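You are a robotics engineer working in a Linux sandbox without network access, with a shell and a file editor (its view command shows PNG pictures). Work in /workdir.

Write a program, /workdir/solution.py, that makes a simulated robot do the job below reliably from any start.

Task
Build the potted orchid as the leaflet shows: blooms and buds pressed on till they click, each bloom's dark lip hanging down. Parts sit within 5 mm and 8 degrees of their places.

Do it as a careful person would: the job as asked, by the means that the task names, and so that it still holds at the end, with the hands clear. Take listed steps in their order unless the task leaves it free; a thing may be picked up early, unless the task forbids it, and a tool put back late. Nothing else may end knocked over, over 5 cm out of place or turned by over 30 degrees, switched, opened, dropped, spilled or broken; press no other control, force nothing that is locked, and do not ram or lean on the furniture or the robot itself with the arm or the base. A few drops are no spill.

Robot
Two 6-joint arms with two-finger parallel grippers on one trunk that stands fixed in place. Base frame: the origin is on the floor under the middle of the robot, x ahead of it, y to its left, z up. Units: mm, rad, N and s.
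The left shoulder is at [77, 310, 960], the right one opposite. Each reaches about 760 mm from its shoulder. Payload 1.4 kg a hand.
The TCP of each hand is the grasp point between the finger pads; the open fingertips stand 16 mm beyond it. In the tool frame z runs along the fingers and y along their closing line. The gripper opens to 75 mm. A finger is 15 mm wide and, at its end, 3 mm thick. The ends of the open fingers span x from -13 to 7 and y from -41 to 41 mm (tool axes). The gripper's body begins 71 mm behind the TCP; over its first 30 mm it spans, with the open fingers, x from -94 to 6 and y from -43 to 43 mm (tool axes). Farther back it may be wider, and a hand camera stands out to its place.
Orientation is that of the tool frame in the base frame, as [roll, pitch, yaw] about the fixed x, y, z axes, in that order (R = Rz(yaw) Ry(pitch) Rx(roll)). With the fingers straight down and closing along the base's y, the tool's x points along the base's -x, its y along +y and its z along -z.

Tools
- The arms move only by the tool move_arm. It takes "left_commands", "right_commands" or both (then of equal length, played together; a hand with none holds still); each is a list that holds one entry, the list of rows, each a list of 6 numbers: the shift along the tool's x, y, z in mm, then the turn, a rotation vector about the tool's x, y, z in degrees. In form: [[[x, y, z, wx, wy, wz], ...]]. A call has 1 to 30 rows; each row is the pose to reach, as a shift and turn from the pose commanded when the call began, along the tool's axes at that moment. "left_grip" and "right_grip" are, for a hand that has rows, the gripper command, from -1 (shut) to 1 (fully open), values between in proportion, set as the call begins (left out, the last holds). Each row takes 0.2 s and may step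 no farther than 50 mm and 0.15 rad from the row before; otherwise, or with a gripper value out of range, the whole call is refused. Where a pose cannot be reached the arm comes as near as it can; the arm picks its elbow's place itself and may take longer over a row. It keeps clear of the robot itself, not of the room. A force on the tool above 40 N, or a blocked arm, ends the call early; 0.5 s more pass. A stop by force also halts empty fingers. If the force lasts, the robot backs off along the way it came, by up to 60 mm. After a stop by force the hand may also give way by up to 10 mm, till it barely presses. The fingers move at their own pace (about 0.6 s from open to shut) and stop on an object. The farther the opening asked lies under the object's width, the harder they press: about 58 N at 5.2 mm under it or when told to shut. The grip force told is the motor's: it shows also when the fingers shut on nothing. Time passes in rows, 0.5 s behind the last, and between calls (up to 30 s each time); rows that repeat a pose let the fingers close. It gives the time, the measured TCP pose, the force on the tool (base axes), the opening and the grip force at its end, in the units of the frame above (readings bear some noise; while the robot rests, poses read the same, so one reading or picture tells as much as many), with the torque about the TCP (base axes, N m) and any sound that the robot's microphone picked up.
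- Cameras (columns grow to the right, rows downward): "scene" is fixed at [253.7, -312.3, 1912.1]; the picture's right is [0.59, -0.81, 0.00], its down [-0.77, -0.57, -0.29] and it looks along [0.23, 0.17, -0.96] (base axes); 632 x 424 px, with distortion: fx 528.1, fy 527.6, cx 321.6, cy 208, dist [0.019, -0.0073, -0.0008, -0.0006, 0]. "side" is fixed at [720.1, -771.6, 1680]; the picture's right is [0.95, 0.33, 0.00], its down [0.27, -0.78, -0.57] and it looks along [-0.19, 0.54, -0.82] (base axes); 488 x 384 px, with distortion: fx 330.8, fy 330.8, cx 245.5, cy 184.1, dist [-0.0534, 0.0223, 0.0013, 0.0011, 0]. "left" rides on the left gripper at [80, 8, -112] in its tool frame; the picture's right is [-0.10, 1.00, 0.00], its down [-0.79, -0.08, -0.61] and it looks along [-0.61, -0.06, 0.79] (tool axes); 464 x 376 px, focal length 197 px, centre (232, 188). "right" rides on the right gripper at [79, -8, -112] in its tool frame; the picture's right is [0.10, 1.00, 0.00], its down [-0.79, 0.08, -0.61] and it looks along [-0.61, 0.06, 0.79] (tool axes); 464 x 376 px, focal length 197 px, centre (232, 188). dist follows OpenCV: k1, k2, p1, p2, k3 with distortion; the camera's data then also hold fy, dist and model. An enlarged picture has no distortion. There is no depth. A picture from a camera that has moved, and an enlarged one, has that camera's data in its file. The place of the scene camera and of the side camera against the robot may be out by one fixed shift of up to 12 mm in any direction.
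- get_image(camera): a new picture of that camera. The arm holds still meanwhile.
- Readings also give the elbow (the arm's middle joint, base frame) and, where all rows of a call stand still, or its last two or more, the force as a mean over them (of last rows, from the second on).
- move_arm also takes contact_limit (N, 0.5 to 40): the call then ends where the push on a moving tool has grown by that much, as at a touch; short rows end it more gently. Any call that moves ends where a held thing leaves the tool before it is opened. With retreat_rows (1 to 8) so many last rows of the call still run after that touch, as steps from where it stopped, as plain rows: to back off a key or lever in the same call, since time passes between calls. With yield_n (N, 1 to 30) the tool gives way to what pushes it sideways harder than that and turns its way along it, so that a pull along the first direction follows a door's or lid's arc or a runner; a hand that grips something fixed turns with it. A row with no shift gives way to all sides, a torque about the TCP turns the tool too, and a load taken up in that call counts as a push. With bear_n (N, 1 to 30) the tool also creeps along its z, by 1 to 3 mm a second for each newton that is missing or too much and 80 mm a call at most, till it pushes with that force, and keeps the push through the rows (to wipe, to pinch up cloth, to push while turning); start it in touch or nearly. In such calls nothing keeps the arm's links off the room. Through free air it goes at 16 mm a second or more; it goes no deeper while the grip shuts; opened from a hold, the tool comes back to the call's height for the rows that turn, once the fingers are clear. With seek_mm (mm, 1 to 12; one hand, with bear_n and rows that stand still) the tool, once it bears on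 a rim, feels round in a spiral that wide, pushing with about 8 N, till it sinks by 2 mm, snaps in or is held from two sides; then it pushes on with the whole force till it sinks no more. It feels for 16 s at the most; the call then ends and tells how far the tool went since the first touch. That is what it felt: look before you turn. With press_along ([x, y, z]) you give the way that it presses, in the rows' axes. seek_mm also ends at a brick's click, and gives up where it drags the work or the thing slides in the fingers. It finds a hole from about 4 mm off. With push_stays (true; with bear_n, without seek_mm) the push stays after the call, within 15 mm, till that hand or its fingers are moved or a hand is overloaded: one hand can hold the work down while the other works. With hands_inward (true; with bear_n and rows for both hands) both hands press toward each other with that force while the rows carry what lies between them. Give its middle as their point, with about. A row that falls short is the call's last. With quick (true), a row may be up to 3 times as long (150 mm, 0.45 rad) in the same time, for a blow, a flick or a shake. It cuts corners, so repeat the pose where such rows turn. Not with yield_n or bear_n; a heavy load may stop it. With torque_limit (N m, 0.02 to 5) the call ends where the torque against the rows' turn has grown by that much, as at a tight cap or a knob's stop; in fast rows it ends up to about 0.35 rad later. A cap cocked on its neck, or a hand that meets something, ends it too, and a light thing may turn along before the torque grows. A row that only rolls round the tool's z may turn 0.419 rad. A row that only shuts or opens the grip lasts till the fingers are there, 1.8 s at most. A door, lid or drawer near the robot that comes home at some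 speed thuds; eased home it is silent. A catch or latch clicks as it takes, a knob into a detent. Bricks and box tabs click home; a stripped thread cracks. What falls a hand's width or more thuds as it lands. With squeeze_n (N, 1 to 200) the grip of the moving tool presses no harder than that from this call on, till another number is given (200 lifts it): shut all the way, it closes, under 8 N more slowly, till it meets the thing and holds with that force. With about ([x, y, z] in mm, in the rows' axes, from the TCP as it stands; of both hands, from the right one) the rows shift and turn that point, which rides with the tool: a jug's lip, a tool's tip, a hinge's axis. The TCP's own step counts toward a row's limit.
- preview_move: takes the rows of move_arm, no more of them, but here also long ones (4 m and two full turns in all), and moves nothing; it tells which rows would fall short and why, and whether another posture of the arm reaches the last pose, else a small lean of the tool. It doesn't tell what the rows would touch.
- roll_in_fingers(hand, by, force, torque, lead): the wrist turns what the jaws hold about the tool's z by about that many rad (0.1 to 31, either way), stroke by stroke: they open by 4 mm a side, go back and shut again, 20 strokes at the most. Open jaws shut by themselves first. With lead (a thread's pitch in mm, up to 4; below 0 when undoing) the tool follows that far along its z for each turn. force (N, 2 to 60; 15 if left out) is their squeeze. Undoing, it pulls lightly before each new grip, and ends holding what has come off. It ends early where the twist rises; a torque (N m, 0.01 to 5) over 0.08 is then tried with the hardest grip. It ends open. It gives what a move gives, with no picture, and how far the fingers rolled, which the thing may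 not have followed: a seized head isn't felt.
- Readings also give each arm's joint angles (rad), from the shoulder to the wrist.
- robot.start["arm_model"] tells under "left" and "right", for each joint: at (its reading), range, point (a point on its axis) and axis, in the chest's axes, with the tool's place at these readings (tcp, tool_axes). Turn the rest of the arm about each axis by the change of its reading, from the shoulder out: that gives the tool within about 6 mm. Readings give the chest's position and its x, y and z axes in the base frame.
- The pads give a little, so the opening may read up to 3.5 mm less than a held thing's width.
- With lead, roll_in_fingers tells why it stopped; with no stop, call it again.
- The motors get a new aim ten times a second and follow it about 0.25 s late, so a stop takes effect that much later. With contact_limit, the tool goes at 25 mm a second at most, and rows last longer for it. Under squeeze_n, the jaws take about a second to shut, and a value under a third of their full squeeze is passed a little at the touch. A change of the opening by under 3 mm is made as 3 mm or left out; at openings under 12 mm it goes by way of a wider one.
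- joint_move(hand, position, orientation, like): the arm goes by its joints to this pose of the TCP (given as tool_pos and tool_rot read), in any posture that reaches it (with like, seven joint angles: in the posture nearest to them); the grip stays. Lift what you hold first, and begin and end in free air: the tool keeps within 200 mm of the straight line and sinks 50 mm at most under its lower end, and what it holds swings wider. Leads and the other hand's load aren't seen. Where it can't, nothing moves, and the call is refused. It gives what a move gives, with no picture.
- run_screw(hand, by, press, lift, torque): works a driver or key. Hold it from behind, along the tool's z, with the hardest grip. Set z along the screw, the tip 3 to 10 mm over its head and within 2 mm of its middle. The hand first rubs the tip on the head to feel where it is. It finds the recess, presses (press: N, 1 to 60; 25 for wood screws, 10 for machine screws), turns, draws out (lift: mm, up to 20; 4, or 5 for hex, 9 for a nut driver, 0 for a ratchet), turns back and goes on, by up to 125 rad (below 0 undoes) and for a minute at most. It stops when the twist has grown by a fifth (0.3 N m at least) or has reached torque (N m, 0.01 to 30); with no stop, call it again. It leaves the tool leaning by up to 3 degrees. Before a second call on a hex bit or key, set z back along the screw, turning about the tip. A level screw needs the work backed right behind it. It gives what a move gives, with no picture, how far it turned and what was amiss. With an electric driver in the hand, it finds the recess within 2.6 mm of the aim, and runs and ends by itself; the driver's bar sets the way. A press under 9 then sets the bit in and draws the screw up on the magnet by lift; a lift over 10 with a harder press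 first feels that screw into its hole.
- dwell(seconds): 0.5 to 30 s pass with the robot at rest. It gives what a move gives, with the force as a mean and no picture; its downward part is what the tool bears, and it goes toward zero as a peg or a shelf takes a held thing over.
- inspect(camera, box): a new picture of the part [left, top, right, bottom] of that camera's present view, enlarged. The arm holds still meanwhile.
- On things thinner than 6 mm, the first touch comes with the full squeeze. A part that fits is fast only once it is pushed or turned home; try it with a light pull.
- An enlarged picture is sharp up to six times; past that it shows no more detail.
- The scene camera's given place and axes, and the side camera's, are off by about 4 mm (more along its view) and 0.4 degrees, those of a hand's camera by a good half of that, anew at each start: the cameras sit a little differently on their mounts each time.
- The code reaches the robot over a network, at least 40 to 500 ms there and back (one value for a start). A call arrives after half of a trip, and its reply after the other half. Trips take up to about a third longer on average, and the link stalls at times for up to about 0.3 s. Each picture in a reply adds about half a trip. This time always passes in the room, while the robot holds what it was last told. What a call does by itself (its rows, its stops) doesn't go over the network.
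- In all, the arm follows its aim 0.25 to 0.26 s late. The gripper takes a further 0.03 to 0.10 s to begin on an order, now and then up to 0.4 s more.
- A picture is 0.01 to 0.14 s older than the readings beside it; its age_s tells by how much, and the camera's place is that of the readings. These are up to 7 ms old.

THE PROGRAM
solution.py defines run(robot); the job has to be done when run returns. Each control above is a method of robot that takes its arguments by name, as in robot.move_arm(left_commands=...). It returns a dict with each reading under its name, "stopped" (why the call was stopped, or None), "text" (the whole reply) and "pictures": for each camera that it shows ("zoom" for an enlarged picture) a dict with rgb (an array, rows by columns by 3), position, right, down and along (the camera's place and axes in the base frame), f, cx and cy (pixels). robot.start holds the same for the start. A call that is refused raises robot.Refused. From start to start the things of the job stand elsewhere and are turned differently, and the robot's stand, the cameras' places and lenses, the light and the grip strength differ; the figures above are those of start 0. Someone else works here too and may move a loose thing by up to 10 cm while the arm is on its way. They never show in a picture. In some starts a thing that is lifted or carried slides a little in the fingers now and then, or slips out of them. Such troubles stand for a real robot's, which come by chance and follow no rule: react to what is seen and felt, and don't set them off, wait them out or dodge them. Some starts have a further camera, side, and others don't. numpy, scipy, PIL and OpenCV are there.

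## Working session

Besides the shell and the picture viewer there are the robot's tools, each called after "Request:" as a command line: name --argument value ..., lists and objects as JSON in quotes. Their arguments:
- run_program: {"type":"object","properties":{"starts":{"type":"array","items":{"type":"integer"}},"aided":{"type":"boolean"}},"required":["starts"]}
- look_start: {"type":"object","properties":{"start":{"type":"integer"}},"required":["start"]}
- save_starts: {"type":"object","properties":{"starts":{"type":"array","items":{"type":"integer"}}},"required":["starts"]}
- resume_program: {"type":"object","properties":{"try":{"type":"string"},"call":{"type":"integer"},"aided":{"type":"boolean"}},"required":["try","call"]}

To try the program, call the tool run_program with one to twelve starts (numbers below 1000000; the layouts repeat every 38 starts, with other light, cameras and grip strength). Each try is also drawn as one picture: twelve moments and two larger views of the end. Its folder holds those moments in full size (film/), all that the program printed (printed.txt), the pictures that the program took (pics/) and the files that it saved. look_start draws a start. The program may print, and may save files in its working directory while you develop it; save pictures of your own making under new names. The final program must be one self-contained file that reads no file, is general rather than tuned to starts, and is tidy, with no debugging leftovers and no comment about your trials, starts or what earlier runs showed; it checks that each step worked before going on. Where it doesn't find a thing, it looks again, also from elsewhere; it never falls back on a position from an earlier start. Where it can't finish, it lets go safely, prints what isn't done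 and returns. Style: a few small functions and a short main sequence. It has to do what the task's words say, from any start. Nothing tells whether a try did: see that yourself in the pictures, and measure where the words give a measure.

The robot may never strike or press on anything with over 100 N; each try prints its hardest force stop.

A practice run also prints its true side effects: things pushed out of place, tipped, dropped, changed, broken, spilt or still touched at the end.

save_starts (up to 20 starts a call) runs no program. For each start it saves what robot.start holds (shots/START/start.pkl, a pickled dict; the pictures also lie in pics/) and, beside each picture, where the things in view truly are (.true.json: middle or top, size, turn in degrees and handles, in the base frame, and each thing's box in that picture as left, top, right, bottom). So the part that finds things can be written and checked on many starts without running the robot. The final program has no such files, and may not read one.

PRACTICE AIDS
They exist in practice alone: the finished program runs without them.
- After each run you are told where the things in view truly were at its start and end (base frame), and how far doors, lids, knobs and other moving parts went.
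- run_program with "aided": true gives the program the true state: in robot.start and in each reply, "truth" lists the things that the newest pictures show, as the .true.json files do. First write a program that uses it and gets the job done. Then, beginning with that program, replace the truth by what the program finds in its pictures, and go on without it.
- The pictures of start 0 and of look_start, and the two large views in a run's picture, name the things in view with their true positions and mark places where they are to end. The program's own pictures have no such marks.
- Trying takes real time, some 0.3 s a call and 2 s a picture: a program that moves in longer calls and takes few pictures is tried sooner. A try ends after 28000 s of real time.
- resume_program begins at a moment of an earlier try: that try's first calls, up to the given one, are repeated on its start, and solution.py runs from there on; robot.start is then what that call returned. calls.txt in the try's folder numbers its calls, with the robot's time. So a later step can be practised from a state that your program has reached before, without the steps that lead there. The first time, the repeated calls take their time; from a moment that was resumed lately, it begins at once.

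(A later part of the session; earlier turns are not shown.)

```bash
cd /workdir && cat dev/src/a_geom.py dev/src/b_models.py dev/src/c_vision.py
```

```text
import contextlib
import copy
import functools

import cv2
import numpy as np
from scipy.interpolate import PchipInterpolator
from scipy.linalg import block_diag
from scipy.optimize import least_squares
from scipy.spatial import ConvexHull, cKDTree
from scipy.spatial.transform import Rotation

X, Y, Z = np.eye(3)
SIDES = ("left", "right")


# ---------------------------------------------------------------- geometry

def unit(v):
    v = np.asarray(v, float)
    return v / (np.linalg.norm(v, axis=-1, keepdims=True) + 1e-12)


def pose(R=None, p=(0, 0, 0)):
    T = np.eye(4)
    T[:3, 3] = p
    if R is not None:
        T[:3, :3] = R
    return T


def shift(x=0.0, y=0.0, z=0.0):
    return pose(p=(x, y, z))


def turn(axis, degrees):
    return pose(Rotation.from_rotvec(unit(axis) * np.radians(degrees)).as_matrix())


def frame(z, x, p=(0, 0, 0)):
    """The pose at p whose z axis is z and whose x axis is nearest to x."""
    z = unit(z)
    x = unit(np.asarray(x, float) - z * (z @ x))
    return pose(np.c_[x, np.cross(z, x), z], p)


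def inv(T):
    return np.linalg.inv(T)


def apply(T, points):
    return np.asarray(points, float) @ np.swapaxes(T[..., :3, :3], -1, -2) + (T[:3, 3] if T.ndim == 2 else T[:, None, :3, 3])


def twist(T):
    """Shift (mm) and rotation vector (rad) of a pose."""
    return np.r_[T[:3, 3], Rotation.from_matrix(T[:3, :3]).as_rotvec()]


def untwist(v):
    return pose(Rotation.from_rotvec(v[3:]).as_matrix(), v[:3])


def adjoint(T):
    """The matrix that turns a small twist in the frame T into the same motion in the frame that T is given in."""
    A = np.kron(np.eye(2), T[:3, :3])
    A[:3, 3:] = np.cross(np.eye(3), T[:3, 3]) @ T[:3, :3]
    return A


def gap(A, B):
    """Distance (mm) and angle (degrees) between two poses."""
    d = twist(inv(A) @ B)
    return np.linalg.norm(d[:3]), np.degrees(np.linalg.norm(d[3:]))


def angle(a, b):
    return np.degrees(np.arccos(np.clip(unit(a) @ unit(b), -1, 1)))


def wrap(a):
    return (a + np.pi) % (2 * np.pi) - np.pi


class Kinematics:
    """One arm: a turntable, three parallel joints and a wrist whose last two axes meet."""

    JOINTS = [0, 1, 3, 4, 5, 6]

    def __init__(self, start, side):
        model, chest = start["arm_model"][side], np.array(start["chest position"])
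        self.at = np.array(model["at"])[self.JOINTS]
        self.range = np.array(model["range"])[self.JOINTS]
        self.points = np.array(model["point"])[self.JOINTS] + chest
        self.axes = unit(np.array(model["axis"])[self.JOINTS])
        tool_axes = Rotation.from_matrix(np.array(model["tool_axes"]).T).as_matrix()
        self.tool = pose(tool_axes, np.array(model["tcp"]) + chest)
        p, a = self.points, self.axes
        wrist = p[4] + a[4] * ((p[5] - p[4]) @ a[4])
        self.wrist_in_tool = apply(inv(self.tool), wrist)
        ahead = np.cross(a[1], Z)
        plane = [complex((v - p[0]) @ ahead, v[2]) for v in (p[1], p[2], p[3], wrist)]
        self.shoulder, self.links = plane[0], np.diff(plane)
        self.base, self.offset = np.eye(4), np.zeros(6)
        self.offset = self.at - self._angles(self.tool[None])[0][0]

    def chain(self, q):
        """For joint angles (n, 6): the tool poses, and each joint's point and axis."""
        q = np.atleast_2d(q)
        T = np.tile(self.base, (len(q), 1, 1))
        points, axes = [], []
        for i in range(6):
            points.append(T[:, :3, :3] @ self.points[i] + T[:, :3, 3])
            axes.append(T[:, :3, :3] @ self.axes[i])
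            step = np.tile(np.eye(4), (len(q), 1, 1))
            step[:, :3, :3] = Rotation.from_rotvec(np.outer(q[:, i] - self.at[i], self.axes[i])).as_matrix()
            step[:, :3, 3] = self.points[i] - step[:, :3, :3] @ self.points[i]
            T = T @ step
        return T @ self.tool, np.stack(points, 1), np.stack(axes, 1)

    def forward(self, q):
        return self.chain(q)[0][0]

    def _angles(self, T):
        w = T[:, :3, :3] @ self.wrist_in_tool + T[:, :3, 3]
        flat = (w[:, 0] - self.points[0, 0]) + 1j * (w[:, 1] - self.points[0, 1])
        heading = np.angle(flat)
        ahead = np.c_[np.cos(heading), np.sin(heading), 0 * heading]
        left = np.cross(Z, ahead)
        z = T[:, :3, 2]
        pitch = np.arctan2(z[:, 2], np.sum(z * ahead, 1))
        lean = np.arcsin(np.clip(np.sum(z * left, 1), -1, 1))
        up = Z * np.cos(pitch)[:, None] - ahead * np.sin(pitch)[:, None]
        roll = np.arctan2(np.sum(T[:, :3, 1] * up, 1), -np.sum(T[:, :3, 0] * up, 1))
        l1, l2, l3 = np.abs(self.links)
        d = np.abs(flat) + 1j * w[:, 2] - l3 * np.exp(1j * pitch) - self.shoulder
        cosine = (np.abs(d) ** 2 - l1 ** 2 - l2 ** 2) / (2 * l1 * l2)
        bend = np.arccos(np.clip(cosine, -1, 1))
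        upper = np.angle(d) + np.arctan2(l2 * np.sin(bend), l1 + l2 * np.cos(bend))
        a, hand = self.axes, self.tool[:3, 2]
        q = np.c_[heading * np.sign(a[0, 2]), -upper, bend, wrap(upper - bend - pitch),
                  lean * np.sign(np.cross(a[4], hand) @ a[3]), roll * np.sign(a[5] @ hand)]
        return q + self.offset, np.where(np.abs(cosine) < 1, bend - 0.15, -0.15 - (np.abs(cosine) - 1))

    def inverse(self, T):
        """For tool poses (n, 4, 4): joint angles, and the margin (rad) to the nearest joint stop or to full stretch."""
        q, stretch = self._angles(inv(self.base) @ np.asarray(T).reshape(-1, 4, 4))
        return q, np.minimum(np.minimum(q - self.range[:, 0], self.range[:, 1] - q).min(1), stretch / 3)


# ---------------------------------------------------------------- the things

TABLE, TABLE_SIZE = 740.0, (680, 1180)

COLOURS = {
    "leaf": lambda r, g, b: (g - np.maximum(r, b)) / (g + 0.05) * 5 - 0.3,
    "stem": lambda r, g, b: np.minimum((g - b) * 6 - 0.3 * (g + 0.05), (g - r) * 5 + 0.7 * (g + 0.05)) / (g + 0.05),
    "soil": lambda r, g, b: np.minimum((g - b) * 4 - 0.4, (g - 0.92 * r) * 16),
    "slot": lambda r, g, b: 1 - (g - b) * 3.5,
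    "petal": lambda r, g, b: (np.minimum(r, 1.5 * b) - g - np.maximum(g - b, 0) * 3) / (r + 0.1) * 4 - 0.25,
    "hub": lambda r, g, b: (np.minimum(r, 1.1 * b) - g) / (g + 0.05) * 9 - 0.3,
    "lip": lambda r, g, b: np.minimum(r - 2.6 * g, 3 * (r - 1.3 * b)) / (r + 0.08) * 2.5,
    "lobe": lambda r, g, b: np.minimum(g - 1.9 * b, 3 * (r - g)) / (g + 0.08) * 2.5,
    "column": lambda r, g, b: np.minimum(g - 0.68 * r, b - 0.45 * r) / (r + 0.08) * 5,
    "bud": lambda r, g, b: np.minimum((g - b) * 5 - 0.6 * (g + 0.05), (g - r) * 7 + 0.9 * (g + 0.05)) / (g + 0.05),
    "wood": lambda r, g, b: np.minimum(r - g, g - b) / (r + 0.1) * 16 - 0.4,
    "finger": lambda r, g, b: 2.2 - (r + g + b) * 1.2,
}


class Model:
    """A rigid thing as convex pieces, each of one colour; those of other colours than COLOURS aren't looked for."""

    def __init__(self, pieces, covers=None):
        self.vertices = np.concatenate([np.asarray(v, float) for v, _ in pieces])
        ends = np.cumsum([len(v) for v, _ in pieces])
        self.pieces = [(np.arange(e - len(v), e), colour) for e, (v, colour) in zip(ends, pieces)]
        self.colours = list(dict.fromkeys(colour for _, colour in pieces if colour in COLOURS))
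        self.covers = covers or {}
        self.middle = (self.vertices.min(0) + self.vertices.max(0)) / 2
        self.radius = np.linalg.norm(self.vertices - self.middle, axis=1).max()
        self.skins, self.spacing = {}, 12 if self.radius > 200 else 1.5 if self.radius < 30 else 2.5

    def skin(self, spacing):
        """Points on the surface, about that far apart."""
        if spacing not in self.skins:
            points = []
            for piece, _ in self.pieces:
                corners = self.vertices[piece][ConvexHull(self.vertices[piece], qhull_options="QJ").simplices]
                n = int(np.linalg.norm(corners - np.roll(corners, 1, 1), axis=2).max() / spacing * 1.5) + 1
                shares = np.array([(i, j, n - i - j) for i in range(n + 1) for j in range(n + 1 - i)]) / n
                points.append((shares @ corners).reshape(-1, 3))
            points = np.concatenate(points)
            self.skins[spacing] = points[np.unique(np.round(points / spacing) @ [1, 1e3, 1e6], return_index=True)[1]]
        return self.skins[spacing]


def box(xs, ys, zs):
    return np.array([(x, y, z) for x in xs for y in ys for z in zs], float)


def ring(centre, axis, radius, n=10):
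    T = frame(axis, np.array([0.31, 0.57, 0.76]), centre)
    a = np.arange(n) * 2 * np.pi / n
    return apply(T, np.c_[np.cos(a), np.sin(a), 0 * a] * radius)


def rod(a, b, radius, n=12):
    a, b = np.asarray(a, float), np.asarray(b, float)
    return np.r_[ring(a, b - a, radius, n), ring(b, b - a, radius, n)]


def lathe(heights, radii):
    return np.concatenate([ring((0, 0, z), Z, r, 16) for z, r in zip(heights, radii)])


def slab(length, width, height):
    return Model([(box([-width / 2, width / 2], [-length / 2, length / 2], [0, height]), "wood")])


def pot_walls():
    return [(apply(turn(Z, a), box([46.5, 50.5], [-50.5, 50.5], [0, 79])), "rim") for a in range(0, 360, 90)]


def pot_model():
    """Origin under the middle; the spikes' slots lie along y."""
    slots = [(0, 34, 8.78, 4.28), (0, 14, 4.79, 6.76), (28, 0, 4.28, 8.78)]
    pieces = [(box([s * x - a, s * x + a], [s * y - b, s * y + b], [SOIL]), "slot") for x, y, a, b in slots for s in (1, -1)]
    return Model([(box([-46, 46], [-46, 46], [SOIL]), "soil")] + pieces + pot_walls(), {"soil": ["slot", "rim"]})


def blade(x0, length, heights, widths):
    """Points along a leaf's midrib, the normals there, and the half widths."""
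    s = np.array([0, .07, .15, .25, .35, .45, .55, .65, .74, .82, .89, .94, .98, 1])
    rib = np.c_[x0 + length * s, 0 * s, np.polyval(heights, s)]
    return rib, np.cross(unit(np.gradient(rib, s, axis=0)), Y), PchipInterpolator([0, .15, .35, .55, .74, .89, .98, 1], widths)(s)


def leaf_model(rib, normal, half):
    """Origin at the foot of the tang; z up the tang, x toward the blade's tip."""
    pieces = [(np.r_[box([-2.5, 2.5], [-7, 7], [2, 36.5]), box([-1.5, 1.5], [-6, 6], [0])], "leaf")]
    for side in (Y, -Y):
        edge = rib + np.outer(half, side)
        cuts = np.stack([rib + normal, rib - normal, edge + 0.8 * normal, edge], 1)
        pieces += [(np.r_[a, b], "leaf") for a, b in zip(cuts, cuts[1:])]
    return Model(pieces)


def stem_line(foot, length, heading):
    """A spike's stem, from the top of its tang to its tip."""
    a = np.polyval(heading, (np.arange(160) + 0.5) / 160)
    return np.cumsum(np.r_[[[0, foot, 0]], np.c_[np.sin(a), np.cos(a), 0 * a] * length / 160], 0)


def spike_model(stem, pegs):
    """Origin at the foot of the tang; y up the tang, z along the pegs."""
    pieces = [(np.r_[box([-5, 5], [3, stem[0, 1]], [-3, 3]), box([-3.9, 3.9], [0], [-1.9, 1.9])], "stem")]
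    rings = [ring(p, d, 3.05) for p, d in zip(stem[::8], np.gradient(stem, axis=0)[::8])]
    pieces += [(np.r_[a, b], "stem") for a, b in zip(rings, rings[1:])]
    for x, y, root in pegs:
        pieces.append((rod([x, y, -2.8], [x, y, COLLAR], 4.78), "stem"))
        pieces.append((lathe([COLLAR, PEG_TIP - 2, PEG_TIP], [1.95, 1.95, 1.3]) + [x, y, 0], "stem"))
        if root:
            pieces.append((rod(stem[root], [x, y, -0.5], 2.1), "stem"))
    return Model(pieces)


def petal(heading, r0, r1, width, egg, point, z0, z1, bow, cup, roll=0.0, aside=0.0):
    a = np.arange(20) * np.pi / 10
    u = np.r_[(1 - np.cos(a)) / 2, 0.5]
    v = np.r_[np.sin(a) * (1 - egg * np.cos(a) + point * np.cos(a) ** 2), 0]
    height = z0 + (z1 - z0) * u + 4 * bow * u * (1 - u) + cup * v * v + roll * v
    return apply(turn(Z, heading), np.c_[r0 + (r1 - r0) * u, aside + width * v, height])


def bloom_model():
    """Origin at the mouth of the socket; z toward the face, the lip toward -y."""
    pairs = [(petal(13.99, 1.9, 22.49, 12.22, 0.21, 0, 13.51, 15.83, -2.32, 2.67, 0.18, -0.05), "petal"),
             (petal(-48.18, 0.11, 21.95, 7.52, 0.08, -0.26, 9.98, 13.42, 1.56, -0.9, 0.08, 0.05), "petal"),
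             (petal(-41.79, 1.02, 6.99, 2.94, 0.13, 0.08, 14.03, 19.54, 0.18, -0.38, 0.34, 0.39), "lobe")]
    pieces = [(v * [side, 1, 1], colour) for v, colour in pairs for side in (1, -1)]
    pieces += [(petal(90, 0.82, 21.92, 7.45, 0.07, -0.26, 10.41, 14.0, 1.33, -0.81), "petal"),
               (petal(-90, 2.25, 13.91, 5.47, -0.05, -0.07, 14.81, 19.82, 1.49, -1.06), "lip"),
               (lathe([14.05, 14.6, 15.6, 16.7, 17.7, 18.3], [0.57, 1.56, 2.13, 2.13, 1.56, 0.57]) + 0.94 * Y, "column"),
               (lathe([0, 10], [5, 5]), "hub"), (lathe([11.5, 14.5], [21, 21]), None)]
    return Model(pieces, {"petal": ["lip", "lobe", "column"], "lip": ["lobe", "column"], "lobe": ["column"], "hub": ["petal"]})


def bud_model():
    """Origin at the mouth of the socket; z toward the tip."""
    heights = 10.3 + 16.7 * np.array([0, .08, .2, .35, .5, .65, .8, .92, 1])
    return Model([(lathe([0, 11.3], [5, 5]), "bud"), (lathe(heights, [5.19, 5, 7.32, 7.7, 7.55, 7, 5.11, 2.13, 0.1]), "bud")])


def leaflet_model():
    """An A3 board on a prop. Origin at the middle of its foot; it leans toward +x."""
    return Model([(np.r_[box([0, 200], [-210, 210], [0]), box([150], [-210, 210], [257])], None)])


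FINGER = np.array([  # z, x from, x to, inner face, thickness at the edge, thickness at the rib
    (16, -2.27, 4.33, -0.06, 0.01, 0.25), (14.5, -4.79, 6.62, -0.02, 1.63, 2.86), (0, -17.73, 6.36, 0.02, 3.3, 5.61),
    (-12, -28.42, 6.53, 0.76, 3.58, 6.93), (-28, -42.91, 6.66, 0.91, 8.04, 13.38), (-42, -62.45, 6.68, 1.81, 10.33, 18.33),
    (-52, -88.5, 6.87, 2.32, 10.16, 21.45), (-58, -94, 7, 2, 12, 29), (-71, -94, 7, 2, 12, 29)])
PALM = Model([(box([-94, 10], [-52, 52], [-110, -66]), None)])


def gripper_model(width):
    """The fingers at that opening and the body, in the tool frame."""
    pieces = [(PALM.vertices, None)]
    for side in (1, -1):
        cuts = [np.array([(b, y, z), (a, y, z), (a, y + edge, z), (max(a, b - 6), y + rib, z), (b, y + rib, z)])
                for z, a, b, y, edge, rib in FINGER]
        pieces += [((np.r_[a, b] + Y * width / 2) * [1, side, 1], "finger" if b[0, 2] > -45 else None) for a, b in zip(cuts, cuts[1:])]
    return Model(pieces)


SOIL, COLLAR, PEG_TIP = 75.0, 4.2, 13.0
STEMS = {"tall spike": stem_line(42.98, 277.25, [-1.851, 2.127, -2.308, 0.076]),
         "short spike": stem_line(42.51, 244.48, [1.804, -2.034, 2.244, -0.04])}
PEGS = {"tall spike": [(-38.56, 114.23, 45), (-17.52, 163.92, 62), (-71.62, 157.88, 81), (-68.49, 211.59, 98),
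                       (-114.44, 184.11, 115), (-138.1, 233.82, 133), (-177.3, 207.05, 0)],
        "short spike": [(42.12, 109.62, 50), (25.03, 160.72, 70), (77.72, 148.42, 90), (83.5, 201.95, 110),
                        (123.19, 165.83, 130), (160.46, 183.96, 0)]}
BLADES = {"long leaf": blade(-1.89, 116.35, [22.94, -101.31, 79.59, 36.9], [4.52, 11.04, 17.4, 19.87, 18.06, 12.53, 5.49, 1.36]),
          "short leaf": blade(-1.47, 76.44, [25.09, -105.57, 82.04, 35.29], [3.58, 10.09, 15.08, 16.95, 15.32, 10.43, 4.05, 0.2])}
< truncated lines 326-341 >
... undistorted picture, its camera, maps of how well each pixel matches a colour, and the depth of what is in the way."""

    def __init__(self, picture, white, camera=None):
        self.rgb = picture["rgb"].astype(np.float32) / np.float32(white)
        self.f, self.centre = picture["f"], np.array([picture["cx"], picture["cy"]]) - PIXEL_CENTRE
        self.camera = camera_of(picture) if camera is None else camera
        self.doubt = np.array([0.7, 0.7, 0.7, 0.003, 0.003, 0.003])
        self.shape = self.rgb.shape[:2]
        self.depth = np.full(self.shape, FAR, np.float32)
        self.maps, self.blur = {}, 1.0

    @property
    def hidden(self):
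        return self.depth < FAR

    def project(self, points):
        c = apply(inv(self.camera), points)
        return c[..., :2] / np.maximum(c[..., 2:], 5.0) * self.f + self.centre

    def ray(self, pixels):
        p = (np.asarray(pixels, float) - self.centre) / self.f
        return unit(np.concatenate([p, np.ones_like(p[..., :1])], -1)) @ self.camera[:3, :3].T

    def at_height(self, pixels, z):
        ray, eye = self.ray(pixels), self.camera[:3, 3]
        return eye + ray * ((z - eye[2]) / ray[..., 2:])

    def distance(self, points):
        return np.maximum((points - self.camera[:3, 3]) @ self.camera[:3, 2], 20.0)

    def scale(self, point):
        """Pixels per mm at a point."""
        return self.f / self.distance(point)

    def colour(self, name):
        if name not in self.maps:
            r, g, b = cv2.split(cv2.GaussianBlur(self.rgb, (0, 0), self.blur))
            self.maps[name] = np.clip(COLOURS[name](r, g, b), 0, 1).astype(np.float32)
        return self.maps[name]

    def copy(self):
        twin = copy.copy(self)
        twin.depth = self.depth.copy()
        return twin

    def crop(self, point, radius, density=np.inf):
        """The surroundings of a point, at no more than that many pixels per mm."""
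        k = min(1.0, density / self.scale(point))
        half = int(radius * self.scale(point)) + 1
        corner = np.round(self.project(point)).astype(int) - half
        move, size = np.float32(np.c_[np.eye(2), -corner]), (2 * half, 2 * half)
        part, n = copy.copy(self), max(int(2 * half * k), 4)
        part.rgb = cv2.resize(cv2.warpAffine(self.rgb, move, size), (n, n), interpolation=cv2.INTER_AREA)
        part.depth = cv2.resize(cv2.warpAffine(self.depth, move, size, flags=cv2.INTER_NEAREST), (n, n), interpolation=cv2.INTER_NEAREST)
        part.f, part.centre = self.f * n / size[0], (self.centre - corner + 0.5) * n / size[0] - 0.5
        part.shape, part.maps, part.blur = (n, n), {}, max(self.blur * k, 0.3)
        return part

    def paint(self, model, T, colour=None):
        """The silhouette of a model, or of its pieces of one colour."""
        image = np.zeros(self.shape, np.uint8)
        pixels = np.round(np.clip(self.project(apply(T, model.vertices)), -4000, 4000) * 16).astype(np.int32)
        for piece, name in model.pieces:
            if colour in (None, name):
                cv2.fillConvexPoly(image, cv2.convexHull(pixels[piece]), 1, shift=4)
        return image

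    def hide(self, model, T, border=3):
        """Leave out all that a model's silhouette covers."""
        self.depth[grow(self.paint(model, T), border) > 0] = 0

    def cover(self, points, spacing):
        """Leave out what lies behind a surface, given as points that far apart."""
        pixels, distance = np.round(self.project(points)).astype(int), self.distance(points)
        inside = (pixels >= 0).all(1) & (pixels < self.shape[::-1]).all(1) & (distance > 30)
        if inside.any():
            layer = np.full(self.shape, FAR, np.float32)
            np.minimum.at(layer, (pixels[inside, 1], pixels[inside, 0]), distance[inside])
            size = 2 * int(0.8 * spacing * self.f / np.median(distance[inside])) + 3
            self.depth = np.minimum(self.depth, cv2.erode(layer, np.ones((size, size))))

    def cover_balls(self, balls):
        layer = np.full(self.shape, FAR, np.float32)
        for ball in balls[np.argsort(-self.distance(balls[:, :3]))]:
            distance, pixel = self.distance(ball[:3]), np.clip(self.project(ball[:3]), -9000, 9000)
            if distance > 20 + ball[3]:
                cv2.circle(layer, pixel.astype(int).tolist(), int(ball[3] * self.f / distance) + 1, distance - ball[3], -1)
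        self.depth = np.minimum(self.depth, layer)


def camera_of(picture):
    return pose(Rotation.from_matrix(np.c_[picture["right"], picture["down"], picture["along"]]).as_matrix(), picture["position"])


def grow(mask, pixels):
    return cv2.dilate(mask, np.ones((2 * int(pixels) + 1,) * 2, np.uint8))


def grey_of(rgb):
    """The colour that this camera gives to grey things."""
    x = rgb[::4, ::4].reshape(-1, 3).astype(float)
    x = x[x.sum(1) > np.percentile(x.sum(1), 45)]
    grey = np.median(x, 0)
    for limit in (0.2, 0.1, 0.06):
        tint = np.ptp(x / grey, axis=1) / (x / grey).mean(1)
        grey = np.median(x[tint <= max(limit, np.percentile(tint, 10))], 0)
    return grey


def mosaic(tiles):
    """One picture from enlargements that share a camera."""
    f = max(t["f"] for t in tiles)
    spans = np.array([(np.array([(0, 0), t["rgb"].shape[1::-1]]) - [t["cx"], t["cy"]]) * f / t["f"] for t in tiles])
    low, high = spans[:, 0].min(0), spans[:, 1].max(0)
    rgb = np.zeros((*(high - low).astype(int)[::-1], 3), np.uint8)
    for t, span in zip(tiles, spans):
        k = f / t["f"]
        move = np.c_[np.eye(2) * k, span[0] - low + PIXEL_CENTRE * (k - 1)]
        cv2.warpAffine(t["rgb"], move, rgb.shape[1::-1], rgb, cv2.INTER_LINEAR, cv2.BORDER_TRANSPARENT)
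    seams = rgb.max(2) == 0
    rgb[seams] = cv2.dilate(rgb, np.ones((5, 5)))[seams]
    return dict(tiles[0], rgb=rgb, f=f, cx=-low[0], cy=-low[1])


def sample(image, pixels, outside=0):
    p = pixels.astype(np.float32).reshape(len(pixels), -1, 2)
    return cv2.remap(image, p[..., 0], p[..., 1], cv2.INTER_LINEAR, borderValue=outside).reshape(pixels.shape[:-1] + image.shape[2:])


def outline(view, model, T, spacing=5.0):
    """Points on the visible borders of a model's colours, in its own frame, with their outward normals and colours."""
    pixels = np.clip(view.project(apply(T, model.vertices)), -4000, 4000)
    found = [(np.zeros((0, 3)), np.zeros((0, 2)), np.zeros(0, str))]
    for colour in model.colours:
        hulls = [piece[cv2.convexHull(pixels[piece].astype(np.float32), returnPoints=False)[:, 0]]
                 for piece, name in model.pieces if name == colour]
        a, b = np.concatenate(hulls), np.concatenate([np.roll(h, -1) for h in hulls])
        step = pixels[b] - pixels[a]
        run = np.r_[0, np.cumsum(np.linalg.norm(step, axis=1))]
        at = np.arange(spacing / 2, run[-1], max(spacing, run[-1] / 6000))
        if len(at):
            k = np.searchsorted(run, at) - 1
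            local = model.vertices[a[k]] + (model.vertices[b[k]] - model.vertices[a[k]]) * ((at - run[k]) / (run[k + 1] - run[k]))[:, None]
            point, normal = view.project(apply(T, local)), unit(step[k, ::-1] * [1, -1])
            ahead = np.minimum(sample(view.depth, point + 3 * normal), sample(view.depth, point - 3 * normal))
            keep = (sample(view.paint(model, T, colour), point + 2.2 * normal, 1) == 0) & (ahead > view.distance(apply(T, local)) - 2)
            for other in model.covers.get(colour, ()):
                keep &= sample(view.paint(model, T, other), point - 2 * normal) == 0
            found.append((local[keep], normal[keep], np.full(keep.sum(), colour)))
    return [np.concatenate(v) for v in zip(*found)]


def find_edges(view, points, normals, colours, reach):
    """How far along each normal the colour really ends (pixels), and how clearly."""
    steps = np.arange(-reach - 4, reach + 5, dtype=float)
    lines = view.project(points)[:, None] + normals[:, None] * steps[:, None]
    value = np.zeros(lines.shape[:2], np.float32)
    for name in set(colours):
        value[colours == name] = sample(view.colour(name), lines[colours == name])
    drop = (value[:, :-8] + value[:, 1:-7] + value[:, 2:-6] - value[:, 6:-2] - value[:, 7:-1] - value[:, 8:]) / 3
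    drop += 0.5 * (value[:, 3:-5] - value[:, 5:-3])
    blind = sample(view.depth, lines) < view.distance(points)[:, None] - 2
    drop[blind[:, :-8] | blind[:, 8:]] = 0
    best = np.argmax(drop * (1 - 0.4 * (steps[4:-4] / reach) ** 2), 1)
    rows = np.arange(len(points))
    near = best[:, None] + np.arange(9)
    rgb = sample(view.rgb, lines[rows[:, None], near])
    slope = np.maximum(np.einsum("nkc,nc->nk", np.diff(rgb, axis=1), rgb[:, 7] - rgb[:, 1]), 0) ** 2
    middle = slope @ (np.arange(8) - 3.5) / (slope.sum(1) + 1e-12)
    return steps[4:-4][best] + middle, drop[rows, best]


class Estimate:
    """The pose of a model as some views show it.

    prior is the information matrix of the first guess, in the model's frame. The guess moves along with the estimate base, if any.
    """

    def __init__(self, model, T, prior, views, base=None):
        self.model, self.T, self.prior, self.views, self.base = model, T, prior, views, base
        self.first = inv(base.T) @ T if base else T
        self.share, self.covariance = 0.0, inv(prior)

    @property
    def guess(self):
        return self.base.T @ self.first if self.base else self.first


class Edges:
    """The edges of one estimate in one view, as terms of a least-squares fit."""

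    def __init__(self, estimate, view, reach):
        self.estimate, self.view, self.reach = estimate, view, reach
        self.local, self.normal, colour = outline(view, estimate.model, estimate.T)
        if len(self.local):
            points = apply(estimate.T, self.local)
            offset, clear = find_edges(view, points, self.normal, colour, reach)
            self.target, self.clear = np.sum(view.project(points) * self.normal, 1) + offset, clear > 0.3

    def terms(self):
        """Information and pull for the model's and the camera's twist, with the outline free to swell a little."""
        view, T = self.view, self.estimate.T
        M = inv(view.camera) @ T
        c = apply(M, self.local)
        miss = self.target - np.sum(view.project(apply(T, self.local)) * self.normal, 1)
        slope = np.c_[self.normal, -np.sum(self.normal * c[:, :2], 1) / c[:, 2]] * (view.f / c[:, 2:])
        own = slope @ M[:3, :3]
        jac = np.c_[own, np.cross(self.local, own), -slope, -np.cross(c, slope), miss, np.ones(len(c))]
        weight = self.clear / (1 + (miss / max(self.reach / 3, 1.0)) ** 2) ** 2 * EDGE_WEIGHT
        self.hits = self.clear & (np.abs(miss) < np.maximum(1.5, 0.5 * view.f / c[:, 2]))
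        A = jac.T @ (jac * weight[:, None])
        A = A[:13, :13] - np.outer(A[13, :13], A[13, :13]) / (A[13, 13] + 4)
        return A[:12, :12], A[:12, 12]


def fit(estimates, reaches, moved=None):
    """Move the estimates onto their edges. All have the same views, each masked its own way; a base comes first. The cameras may shift a little."""
    cameras = [view.camera for view in estimates[0].views]
    for estimate in estimates:
        estimate.views = [copy.copy(view) for view in estimate.views]
        for view, camera in zip(estimate.views, moved or cameras):
            view.camera = camera
    prior = block_diag(*[e.prior for e in estimates], *[np.diag(view.doubt ** -2.0) for view in estimates[0].views])
    links = np.eye(len(prior))
    for i, estimate in enumerate(estimates):
        if estimate.base:
            links[6 * i:6 * i + 6, :6] = -adjoint(inv(estimate.first))
    for reach in reaches:
        edges = {(i, j + len(estimates)): Edges(e, view, reach) for i, e in enumerate(estimates) for j, view in enumerate(e.views)}
        edges = {key: edge for key, edge in edges.items() if len(edge.local) >= 6}
        for _ in range(3):
            back = [inv(e.T) @ e.guess for e in estimates] + [inv(v.camera) @ C for v, C in zip(estimates[0].views, cameras)]
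            information, pull = links.T @ prior @ links, links.T @ prior @ np.concatenate([twist(T) for T in back])
            for (i, j), edge in edges.items():
                rows = np.r_[6 * i:6 * i + 6, 6 * j:6 * j + 6]
                A, b = edge.terms()
                information[np.ix_(rows, rows)] += A
                pull[rows] += b
            steps = [untwist(v) for v in np.linalg.solve(information, pull).reshape(-1, 6)]
            for estimate, step in zip(estimates, steps):
                estimate.T = estimate.T @ step
                for view, move in zip(estimate.views, steps[len(estimates):]):
                    view.camera = view.camera @ move
    for i, estimate in enumerate(estimates):
        hits = np.concatenate([edge.hits for key, edge in edges.items() if key[0] == i] + [np.zeros(6)])
        estimate.share, estimate.covariance = hits.mean(), inv(information)[6 * i:6 * i + 6, 6 * i:6 * i + 6]
    return estimates


def leeway(T, mm, degrees, about=(0, 0, 0)):
    """Information matrix, in the frame T, of a point of it known to mm and a turn known to degrees (base axes)."""
    to_base = np.kron(np.eye(2), T[:3, :3])
    to_base[:3, 3:] = T[:3, :3] @ np.cross(np.eye(3), about).T
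    sigma = np.r_[np.broadcast_to(mm, 3), np.radians(np.broadcast_to(degrees, 3))]
    return to_base.T @ np.diag(sigma ** -2.0) @ to_base


def slide(view, model, T, reach_mm, twists=(0,)):
    """The pose whose silhouette matches best among those shifted across the line of sight and turned about it."""
    middle = apply(T, model.middle)
    sight, scale = unit(middle - view.camera[:3, 3]), view.scale(middle)
    k = min(1.0, 1.2 / scale)
    pad = int(reach_mm * scale * k) + 2

    def small(image):
        return cv2.resize(image.astype(np.float32), None, fx=k, fy=k, interpolation=cv2.INTER_AREA)

    seen = {c: cv2.copyMakeBorder(small(np.where(view.depth < view.distance(middle), 0, view.colour(c) - 0.3)), pad, pad, pad, pad, cv2.BORDER_CONSTANT, value=0)
            for c in model.colours}
    far = np.hypot(*np.mgrid[-pad:pad + 1, -pad:pad + 1]) / pad
    best = (-np.inf, T)
    for degrees in twists:
        U = shift(*middle) @ turn(sight, degrees) @ shift(*-middle) @ T
        total = 0
        for c in model.colours:
            mask = small(view.paint(model, U, c))
            ring = cv2.dilate(mask, np.ones((5, 5), np.uint8)) - mask
            total = total + cv2.matchTemplate(seen[c], mask - 0.5 * ring, cv2.TM_CCORR) / np.sqrt(mask.sum() + 20)
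        total = total * (1 - 0.2 * far ** 2)
        row, col = np.unravel_index(np.argmax(total), total.shape)
        if total[row, col] > best[0]:
            ray = view.ray(view.project(middle) + (np.array([col, row]) - pad) / k)
            eye, swing = view.camera[:3, 3], np.cross(sight, ray)
            best = (total[row, col], shift(*eye) @ untwist(np.r_[0, 0, 0, swing]) @ shift(*-eye) @ U)
    return best[1]
```

```bash
cd /workdir && tail -n 8 dev/src/b_models.py; head -n 12 dev/src/c_vision.py; cat dev/src/d_find.py dev/src/e_arm.py
```

```text
                        (123.19, 165.83, 130), (160.46, 183.96, 0)]}
BLADES = {"long leaf": blade(-1.89, 116.35, [22.94, -101.31, 79.59, 36.9], [4.52, 11.04, 17.4, 19.87, 18.06, 12.53, 5.49, 1.36]),
          "short leaf": blade(-1.47, 76.44, [25.09, -105.57, 82.04, 35.29], [3.58, 10.09, 15.08, 16.95, 15.32, 10.43, 4.05, 0.2])}
MODELS = {
    "pot": pot_model(), "walls": Model(pot_walls()), "bloom": bloom_model(), "bud": bud_model(), "leaflet": leaflet_model(),
    **{name: leaf_model(*BLADES[name]) for name in BLADES},
    "rack": slab(249, 72, 17), "board": slab(259, 103, 8), "pad": slab(223, 138, 11),
    **{name: spike_model(STEMS[name], PEGS[name]) for name in STEMS}}


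# ---------------------------------------------------------------- fitting models to pictures

PIXEL_CENTRE = 0.5
EDGE_WEIGHT = 0.25
FAR = 1e4


class View:
    """An undistorted picture, its camera, maps of how well each pixel matches a colour, and the depth of what is in the way."""



# ---------------------------------------------------------------- finding the things on the table

def leaning(*degrees):
    return [np.array([-np.sin(a), 0, np.cos(a)]) for a in np.radians(degrees)]


RESTS = {  # the ways in which a thing can lie: which of its own directions is up
    "long leaf": leaning(3, 10, 18, 28) + [(0, 0.98, 0.18), (0, -0.98, 0.18), (0.21, 0, -0.98)],
    "short leaf": leaning(3, 12, 27, 42) + [(0.08, 0.99, 0.13), (0.08, -0.99, 0.13), (0.55, 0, -0.83)],
    "bloom": [Z] + [(0.57 * np.cos(a), 0.57 * np.sin(a), 0.82) for a in np.radians(range(30, 360, 60))],
    "bud": [(0.985, 0, 0.17), Z], "tall spike": [Z, -Z], "short spike": [Z, -Z]}
LAID = {"long leaf": leaning(18)[0], "short leaf": leaning(27)[0], **{kind: RESTS[kind][0] for kind in ("bloom", "bud", *STEMS)}}
COUNTS = {"pot": 1, "rack": 1, "board": 2, "pad": 2, "bloom": 11, "bud": 2, "long leaf": 2, "short leaf": 2, "tall spike": 1, "short spike": 1}
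SEARCH = {  # for each colour: the least area of a patch (mm2), pixels per mm and step (degrees) of the search
    "soil": (2500, 0.5, 6), "wood": (3000, 0.25, 4), "petal": (250, 0.9, 15), "stem": (150, 0.4, 4), "leaf": (80, 0.5, 10), "bud": (80, 1.2, 20)}
FIXTURES = ("rack", "board", "pad")


class Thing:
    """Something with a pose. It moves with its parent, which is the part that it sits in or the arm that holds it."""

    def __init__(self, kind, local, parent=None):
        self.kind, self.model, self.local, self.parent = kind, MODELS[kind], local, parent

    @property
    def T(self):
        return self.parent.T @ self.local if self.parent else self.local

    @T.setter
    def T(self, T):
        self.local = inv(self.parent.T) @ T if self.parent else T

    def attach(self, parent):
        T, self.parent = self.T, parent
        self.T = T

    @property
    def loose(self):
        return self.kind in RESTS and self.parent is None

    @property
    def middle(self):
        return apply(self.T, self.model.middle)

    @property
    def skin(self):
        return apply(self.T, self.model.skin(self.model.spacing))


def level(up, yaw=0.0):
    """The turn that brings a thing's own direction up to the vertical."""
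    up = unit(up)
    return turn(Z, yaw) @ (turn(np.cross(up, Z), angle(up, Z)) if up[2] > -0.9999 else turn(Y, 180))


def ground(things, points, margin=0.0):
    """The height of the table, or of what lies flat on it, under points."""
    height = np.full(points.shape[:-1], TABLE)
    for thing in things:
        if thing.kind in FIXTURES:
            size, local = thing.model.vertices.max(0), apply(inv(thing.T), points)
            over = (np.abs(local[..., 0]) < size[0] + margin) & (np.abs(local[..., 1]) < size[1] + margin)
            height[over] = np.maximum(height[over], TABLE + size[2])
    return height


def settle(kind, T, things):
    """The pose lowered or raised until the thing rests on what is under it."""
    points = apply(T, MODELS[kind].vertices)
    if kind == "pot" or kind in FIXTURES:
        return shift(z=TABLE - T[2, 3]) @ T
    if "leaf" in kind and T[2, 2] > 0.995 and ground(things, T[None, :3, 3])[0] > TABLE + 14:
        return shift(z=TABLE + 3 - T[2, 3]) @ T
    if "leaf" in kind:
        points = points[points[:, 2] < points[:, 2].min() + 4]
        return shift(z=ground(things, points).min() - points[:, 2].min()) @ T
    if "spike" in kind:
        return shift(z=ground(things, points).max() - points[:, 2].min()) @ T
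    return shift(z=ground(things, T[None, :3, 3])[0] - points[:, 2].min()) @ T


def along_sight(view, kind, T, things):
    """The resting pose that looks the same from this camera."""
    for _ in range(3):
        middle = apply(T, MODELS[kind].middle)
        T = shift(*view.at_height(view.project(middle), apply(settle(kind, T, things), MODELS[kind].middle)[2]) - middle) @ T
    return T


def guesses(view, kinds, point, reach):
    """Resting poses near a point, best first, by how much of a colour their silhouettes explain."""
    colour = MODELS[kinds[0]].colours[0]
    density, step = SEARCH[colour][1:]
    radius = max(MODELS[k].radius for k in kinds) + 6
    wide, stencil = view.crop(point, radius + reach, density), view.crop(point, radius, density)
    evidence = np.where(wide.hidden, 0, 2 * wide.colour(colour) - 0.9).astype(np.float32)
    if colour == "wood":
        evidence[(evidence < 0) & ((np.ptp(wide.rgb, axis=2) > 0.2) | (wide.rgb.mean(2) > 1.4))] = 0
    mark = {"soil": "slot", "petal": "lip"}.get(colour)
    marked = mark and np.where(wide.hidden, 0, 2 * wide.colour(mark) - 0.9).astype(np.float32)
    found = []
    for kind in kinds:
        model = MODELS[kind]
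        for up in RESTS.get(kind, [Z]):
            best = (-np.inf,)
            for yaw in range(0, 360 if kind in RESTS else 180, step):
                T = shift(*point) @ level(up, yaw) @ shift(*-model.middle)
                mask = stencil.paint(model, T, colour).astype(np.float32)
                score = cv2.matchTemplate(evidence, mask - 0.35 * (grow(mask, 2) - mask), cv2.TM_CCORR)
                if mark:
                    score += 4 * cv2.matchTemplate(marked, stencil.paint(model, T, mark).astype(np.float32), cv2.TM_CCORR)
                if score.max() > best[0]:
                    pixel = np.unravel_index(score.argmax(), score.shape)[::-1] + stencil.project(point)
                    best = (score.max(), kind, shift(*wide.at_height(pixel, point[2]) - point) @ T)
            found.append(best)
    return sorted(found, key=lambda guess: -guess[0])


def blobs(view, colour, table):
    """Where on the table a colour is seen: area, middle and radius of each patch (mm), largest first."""
    mask = ((view.colour(colour) > 0.4) & ~view.hidden).astype(np.uint8)
    _, _, stats, centres = cv2.connectedComponentsWithStats(cv2.morphologyEx(mask, cv2.MORPH_CLOSE, np.ones((3, 3))))
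    found = []
    for (x, y, w, h, area), centre in zip(stats[1:], centres[1:]):
        if area > 15 and view.ray(centre)[2] < -0.2:
            point = view.at_height((x + w / 2, y + h / 2), TABLE + (SOIL if colour == "soil" else 15))
            if inside(table, point) > (25 if colour == "wood" else -20):
                found.append((area / view.scale(point) ** 2, point, max(w, h) / 2 / view.scale(point)))
    return sorted(found, key=lambda blob: -blob[0])


def recognise(view, kinds, point, reach, things):
    """The thing of these kinds that lies near a point, and how well it matches (0 to 1)."""
    ranked, options = guesses(view, kinds, point, reach), []
    for score, kind, T in ranked[:3]:
        if score > max(0.7 * ranked[0][0], 0):
            model, T = MODELS[kind], along_sight(view, kind, T, things)
            part = view.crop(apply(T, model.middle), model.radius + 15, 1 if kind in FIXTURES else 3)
            tilt = 5 if kind in RESTS and kind not in STEMS else 0.1
            prior = leeway(T, (8, 8, tilt / 2), (tilt, tilt, 10), model.middle)
            found, = fit([Estimate(model, T, prior, [part])], (8, 6, 4, 3, 3))
            odd = 0.85 if found.T[2, 2] < -0.5 else 1
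            options.append((odd * (found.share + 0.2) * (1 + score / ranked[0][0]) / 2.4, Thing(kind, found.T)))
    return max(options, key=lambda option: option[0], default=(0, None))


def find_colour(view, colour, things, table):
    """Add the things of one colour that a view shows and that are still missing; they are then left out of the view."""
    tried = []
    while len(tried) < 8:
        kinds = [k for k, n in COUNTS.items() if MODELS[k].colours[0] == colour and sum(t.kind == k for t in things) < n]
        fresh = [(point, radius) for area, point, radius in blobs(view, colour, table)
                 if area > SEARCH[colour][0] and all(np.linalg.norm(point - p) > 3 for p in tried)]
        if not fresh or not kinds:
            return
        point, radius = fresh[0]
        size = max(MODELS[k].radius for k in kinds)
        match, thing = recognise(view, kinds, point, np.clip(max(radius - 0.4 * size, size - radius), 10, 250), things)
        if match > 0.55:
            things.append(thing)
            view.hide(thing.model, thing.T, 1.5 * view.scale(point))
        else:
            tried.append(point)


def find_things(view, things, table):
    """Add what is missing from a list of things."""
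    for thing in things:
        if thing.kind not in FIXTURES:
            view.hide(thing.model, thing.T, (15 if thing.kind == "leaflet" else 8 if thing.parent else 3) * view.scale(thing.middle))
    for colour in SEARCH:
        find_colour(view.copy() if colour == "wood" else view, colour, things, table)


def inside(table, points):
    """How far points lie inside the table's edges."""
    return np.minimum(points[..., :2] - table[0], table[1] - points[..., :2]).min(-1)


def find_table(view):
    """The table's corners (least and greatest x and y): a light top of known size that stands square to the robot."""
    xs, ys = np.arange(150.0, 800, 2), np.arange(-760.0, 760, 2)
    pixels = view.project(box(xs, ys, [TABLE])).reshape(len(xs), len(ys), 2)
    grey = np.ma.masked_invalid(np.log(sample(cv2.GaussianBlur(view.rgb.mean(2), (0, 0), 1.5), pixels, np.nan) + 0.05))
    row = np.ma.median((grey[4:] - grey[:-4])[:150, 150:-150], axis=1).filled(0).argmax() + 2
    across = np.abs(np.ma.median((grey[:, 4:] - grey[:, :-4])[row + 10:], axis=0).filled(0))
    across = cv2.blur(across[None], (7, 1))[0]
    column = (across[:-TABLE_SIZE[1] // 2] + across[TABLE_SIZE[1] // 2:]).argmax() + 2
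    return np.array([xs[row], ys[column]]) + [(0, 0), TABLE_SIZE]


def find_leaflet(view):
    """The leaflet's pose, by its fine print on a light ground."""
    part = view.crop(np.array([800, 0, 850.0]), 520, 0.9)
    grey = part.rgb.mean(2)
    paper = cv2.morphologyEx(grey, cv2.MORPH_CLOSE, np.ones((7, 7)))
    plain = np.ptp(part.rgb, axis=2) < 0.25 * paper
    ink = ((paper - grey > 0.1 * paper) & (paper > 0.7) & plain & ~part.hidden).astype(np.float32)
    printed = cv2.morphologyEx(ink, cv2.MORPH_CLOSE, np.ones((45, 45)))
    evidence = cv2.GaussianBlur(np.where(part.hidden, 0, 2 * printed - 0.6).astype(np.float32), (0, 0), 4)
    face = np.array([(0.504 * h, y, 0.864 * h) for h in np.linspace(14, 283, 11) for y in np.linspace(-196, 196, 15)])
    best = np.array([780, 0, 0.0])
    for spans in ((240, 260, 48), (30, 36, 8), (8, 8, 2)):
        trials = best + box(*[np.linspace(-s, s, 15) for s in spans])
        turned = face[:, 0] + 1j * face[:, 1]
        flat = turned * np.exp(1j * np.radians(trials[:, 2:])) + trials[:, :1] + 1j * trials[:, 1:2]
        points = np.stack([flat.real, flat.imag, TABLE + face[:, 2] + 0 * flat.real], -1)
        best = trials[sample(evidence, part.project(points.reshape(-1, 3)).reshape(len(trials), -1, 2)).sum(1).argmax()]
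    return Thing("leaflet", shift(best[0], best[1], TABLE) @ turn(Z, best[2]))


# ---------------------------------------------------------------- the arms

PLAY = np.array([7, 20, 20, 13, 13, 12]) / 1000  # how far friction leaves each joint behind its aim
LEVER = np.array([500, 500, 400, 250, 200, 100])  # mm of travel for each radian of a joint
STIFFNESS = np.array([80, 80, 80, 10, 10, 10]) * 1000.0  # N mm for each radian that a joint is held off its aim
FULL_WIDTH = 75.0


def finger_balls():
    """Balls (x, y, z, radius) that hold the finger whose inner face is at y = 0."""
    balls = []
    for z, r in (13.5, 2), (10, 2.2), (6, 2.5), (2, 2.8), (-3, 3), (-9, 3.4), (-16, 4.5), (-25, 6.5), (-36, 9), (-50, 12), (-62, 14):
        low, high, inner = (np.interp(-z, -FINGER[:, 0], FINGER[:, i]) for i in (1, 2, 3))
        n = int((high - low - 2 * r) / (1.7 * r)) + 2
        balls += [(x, inner + r - 0.3, z, r + max(-z - 12, 0) / 15) for x in np.linspace(low + r, high - r, n)]
    return np.array(balls)


FINGER_BALLS = finger_balls()
BODY_BALLS = np.array([(x, y, -80, 11) for x in np.linspace(-85, -3, 7) for y in np.linspace(-35, 35, 6)]
                      + [(x, y, -96, 18) for x in np.linspace(-78, -10, 4) for y in (-30, 0, 30)]
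                      + [(-44, 0, z, 38) for z in (-125, -150, -180)] + [(88, y, -122, 17) for y in (-8, 8)]
                      + [(x, 0, -126, 16) for x in (5, 32, 59)])


def hand_balls(widths):
    """For each opening, balls that hold the hand."""
    finger = FINGER_BALLS + np.multiply.outer(np.atleast_1d(widths), [[0, 0.5, 0, 0]])
    return np.concatenate([finger, finger * [1, -1, 1, 1], np.broadcast_to(BODY_BALLS, (len(finger), *BODY_BALLS.shape))], 1)


def carry(T, balls):
    """Balls moved by poses (n, 4, 4)."""
    points = apply(T, balls[..., :3])
    return np.concatenate([points, np.broadcast_to(balls[..., 3:], (*points.shape[:2], 1))], -1)


def between(A, B, share):
    """The pose that part of the way from A to B, on a straight line."""
    return A @ untwist(twist(inv(A) @ B) * share)


def thing_balls(model, T, radius=2.0):
    points = apply(T, model.skin(5))
    return np.c_[points, np.full(len(points), radius)]


class Trouble(Exception):
    """A step that didn't go as planned."""


class Arm:
    """One arm with its camera. Its poses and joint angles are the true ones, as far as they are calibrated."""

    def __init__(self, robot, side):
        self.robot, self.side = robot, side
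        self.kin, self.nominal = Kinematics(robot.start, side), Kinematics(robot.start, side)
        self.offsets, self.backlash = np.zeros(6), 0.0
        self.play, self.sag, self.way = PLAY.copy(), np.zeros(6), np.zeros(6)
        self.held, self.source, self.heard, self.adrift, self.setbacks = None, None, "", False, []
        self.update(robot.start)
        self.goal, self.command = self.read, self.nominal.forward(self.read)
        self.mount = self.given_mount = inv(self.command) @ camera_of(robot.start["pictures"][side])

    def update(self, reply):
        self.angles = list(reply[self.side + "_joint angles"])
        T = self.nominal.forward(np.array(self.angles)[Kinematics.JOINTS])
        self.read = self.nominal.inverse(pose(T[:3, :3], reply[self.side + "_tool_pos"]))[0][0]
        self.width = reply[self.side + "_width"]
        self.heard += "".join(line for line in reply["text"].splitlines() if "heard" in line)

    @property
    def q(self):
        return self.read + self.offsets + self.backlash * self.way * np.eye(6)[0]

    @property
    def T(self):
        return self.kin.forward(self.q)

    @property
    def aim(self):
        return self.kin.forward(self.goal + self.offsets)

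    @property
    def eye(self):
        return self.T @ self.mount

    @property
    def load(self):
        return self.held and thing_balls(self.held.model, self.held.local)

    def joints(self, T):
        qs, margin = self.kin.inverse(T)
        if margin.min() < 0.005:
            raise Trouble(f"a place is beyond the {self.side} arm's reach")
        return qs if T.ndim == 3 else qs[0]

    def balls(self, qs, width=None, load=None):
        """Balls (n, k, 4) that hold the hand, the links and a load (balls in the tool frame)."""
        T, p, _ = self.kin.chain(qs)
        links = [p[:, a] + (p[:, a + 1] - p[:, a]) * s for a, shares in ((1, (0.6, 0.8)), (2, np.arange(6) / 6), (3, (0, 0.5, 1))) for s in shares]
        links = np.concatenate([np.stack(links, 1), np.full((len(T), len(links), 1), 45.0)], -1)
        hand = carry(T, hand_balls(self.width if width is None else width))
        return np.concatenate([hand, links] + ([] if load is None else [carry(T, load)]), 1)

    def send(self, poses, **options):
        """Command poses, in as many rows and calls as that takes."""
        rows = []
        for T in poses:
            last = rows[-1] if rows else self.command
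            n = int(max(np.array(gap(last, T)) / (46, 8))) + 1
            rows += [between(last, T, (i + 1) / n) for i in range(n)]
        for chunk in np.array_split(np.array(rows), -(-len(rows) // 30)):
            steps = [(twist(inv(self.command) @ T) * np.repeat([1, 180 / np.pi], 3)).tolist() for T in chunk]
            reply = self.robot.move_arm(**{self.side + "_commands": [steps]}, **options)
            self.update(reply)
            self.command = chunk[-1]
            if reply["stopped"] or "out of reach" in reply["text"]:
                self.reset()
                raise Trouble(f"the {self.side} arm fell short: {reply['stopped'] or 'out of reach'}")

    def reset(self):
        """After a move that fell short, make the measured pose the commanded one."""
        self.goal, self.command, self.way, self.adrift = self.read, self.nominal.forward(self.read), np.zeros(6), True
        position, orientation = self.command[:3, 3].tolist(), Rotation.from_matrix(self.command[:3, :3]).as_euler("xyz").tolist()
        with contextlib.suppress(self.robot.Refused):
            self.update(self.robot.joint_move(hand=self.side, position=position, orientation=orientation, like=self.angles))
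            self.adrift = False

    def follow(self, path, learn=0.0, ahead=0.0):
        """Drive through joint angles, aiming past each by what friction holds back and by ahead; learn from where the arm ends."""
        if self.adrift:
            self.reset()
        aims = []
        for q, more in zip(path - self.offsets, np.broadcast_to(ahead, path.shape)):
            way = np.where(np.abs(q - self.goal) > 2e-4, np.sign(q - self.goal), self.way)
            if not aims and (way != self.way).any():
                aims.append(self.goal + self.sag + self.play * way)
            self.way, self.goal = way, q
            aims.append(q + more + self.sag + self.play * way - self.backlash * way * np.eye(6)[0])
        self.send(self.nominal.chain(aims + aims[-1:])[0])
        miss = np.clip(path[-1] - self.q, -0.02, 0.02)
        self.sag = np.clip(self.sag + learn * miss, -0.04, 0.04)
        self.play = np.clip(self.play + min(learn, 0.15) * miss * self.way, 0.3 * PLAY, 2 * PLAY)

    def line(self, A, B, step):
        """Joint angles that lead straight from one pose to another."""
        n = int(max(np.array(gap(A, B)) / (step, step / 2))) + 1
        return self.joints(np.array([between(A, B, (i + 1) / n) for i in range(n)]))

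    def straight(self, T, step=4.0, learn=0.0):
        self.follow(self.line(self.aim, T, step), learn)

    def enter(self, T, way):
        """Go straight to a pose, and press on if the tool falls short along the way there."""
        self.straight(T, 3.5)
        for _ in range(2):
            short = (T[:3, 3] - self.T[:3, 3]) @ way
            if short > 1.3:
                self.straight(shift(*way * min(short, 4)) @ self.aim)

    def back_off(self, mm):
        self.straight(self.aim @ shift(z=-mm), 7.0)

    def approach(self, T, back, tolerance, point, tries=4):
        """Come to a pose from a short way back, again and again until a point of the tool is that near across the way."""
        start, way = shift(*back) @ T, unit(back)
        path = self.line(start, T, 3.0)
        short = path[-1] - self.joints(start)
        path = path - np.outer(np.linspace(1, 0, len(path)), np.sign(short) * np.maximum(0.008 - np.abs(short), 0))
        for attempt in range(tries):
            self.follow(np.r_[self.line(self.aim, self.kin.forward(path[0]), 8.0), path], 0.7 if attempt < 2 else 0.4)
            miss = apply(self.T, point) - apply(T, point)
            if np.linalg.norm(miss - way * (miss @ way) * 0.7) < tolerance:
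                return

    def relax(self):
        """Stop pressing, and stay where the tool is."""
        self.goal, self.way = self.read, np.zeros(6)
        self.follow(self.q[None])

    def wiggle(self, T, way, radius, force=0.0):
        """Go to a pose while the wrist circles, which frees a held part that catches on the edge of its hole.

        A force is built up meanwhile, with which the part's origin presses on along that way; the circles grow with it.
        """
        i, (_, points, axes) = np.arange(1, 19), self.kin.chain(self.q)
        slopes = np.cross(axes[0], self.held.T[:3, 3] - points[0])
        levers = np.maximum(np.linalg.norm(np.cross(slopes[3:5], way), axis=1), 110)
        pushed = force * np.minimum(i / 8, 1)
        circle = (radius + 0.6 * pushed) * np.minimum(np.minimum(i, i[-1] - i) / 2.5, 1) * np.exp(2j * np.pi * i / 9)
        path = np.linspace(self.goal + self.offsets, self.joints(T), len(i) + 1)[1:]
        path[:, 3:5] += np.c_[circle.real, circle.imag] / levers
        self.follow(path, ahead=np.outer(pushed, slopes @ way / STIFFNESS))
        if force:
            self.relax()

    def grip(self, width, force=200):
        """Open or shut the fingers, pressing no harder than that."""
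        options = {self.side + "_grip": float(np.clip(2 * width / FULL_WIDTH - 1, -1, 1)), "squeeze_n": force}
        self.send([self.command], **options)
        for _ in range(6):
            before = self.width
            if width and abs(before - width) < 1.5:
                return
            self.send([self.command])
            if abs(self.width - before) < 0.3:
                return

    def take(self, thing):
        self.held, self.source = thing, thing.T
        thing.attach(self)

    def let_go(self, opening, parent=None):
        self.held.attach(parent)
        self.held = None
        self.grip(opening)
```

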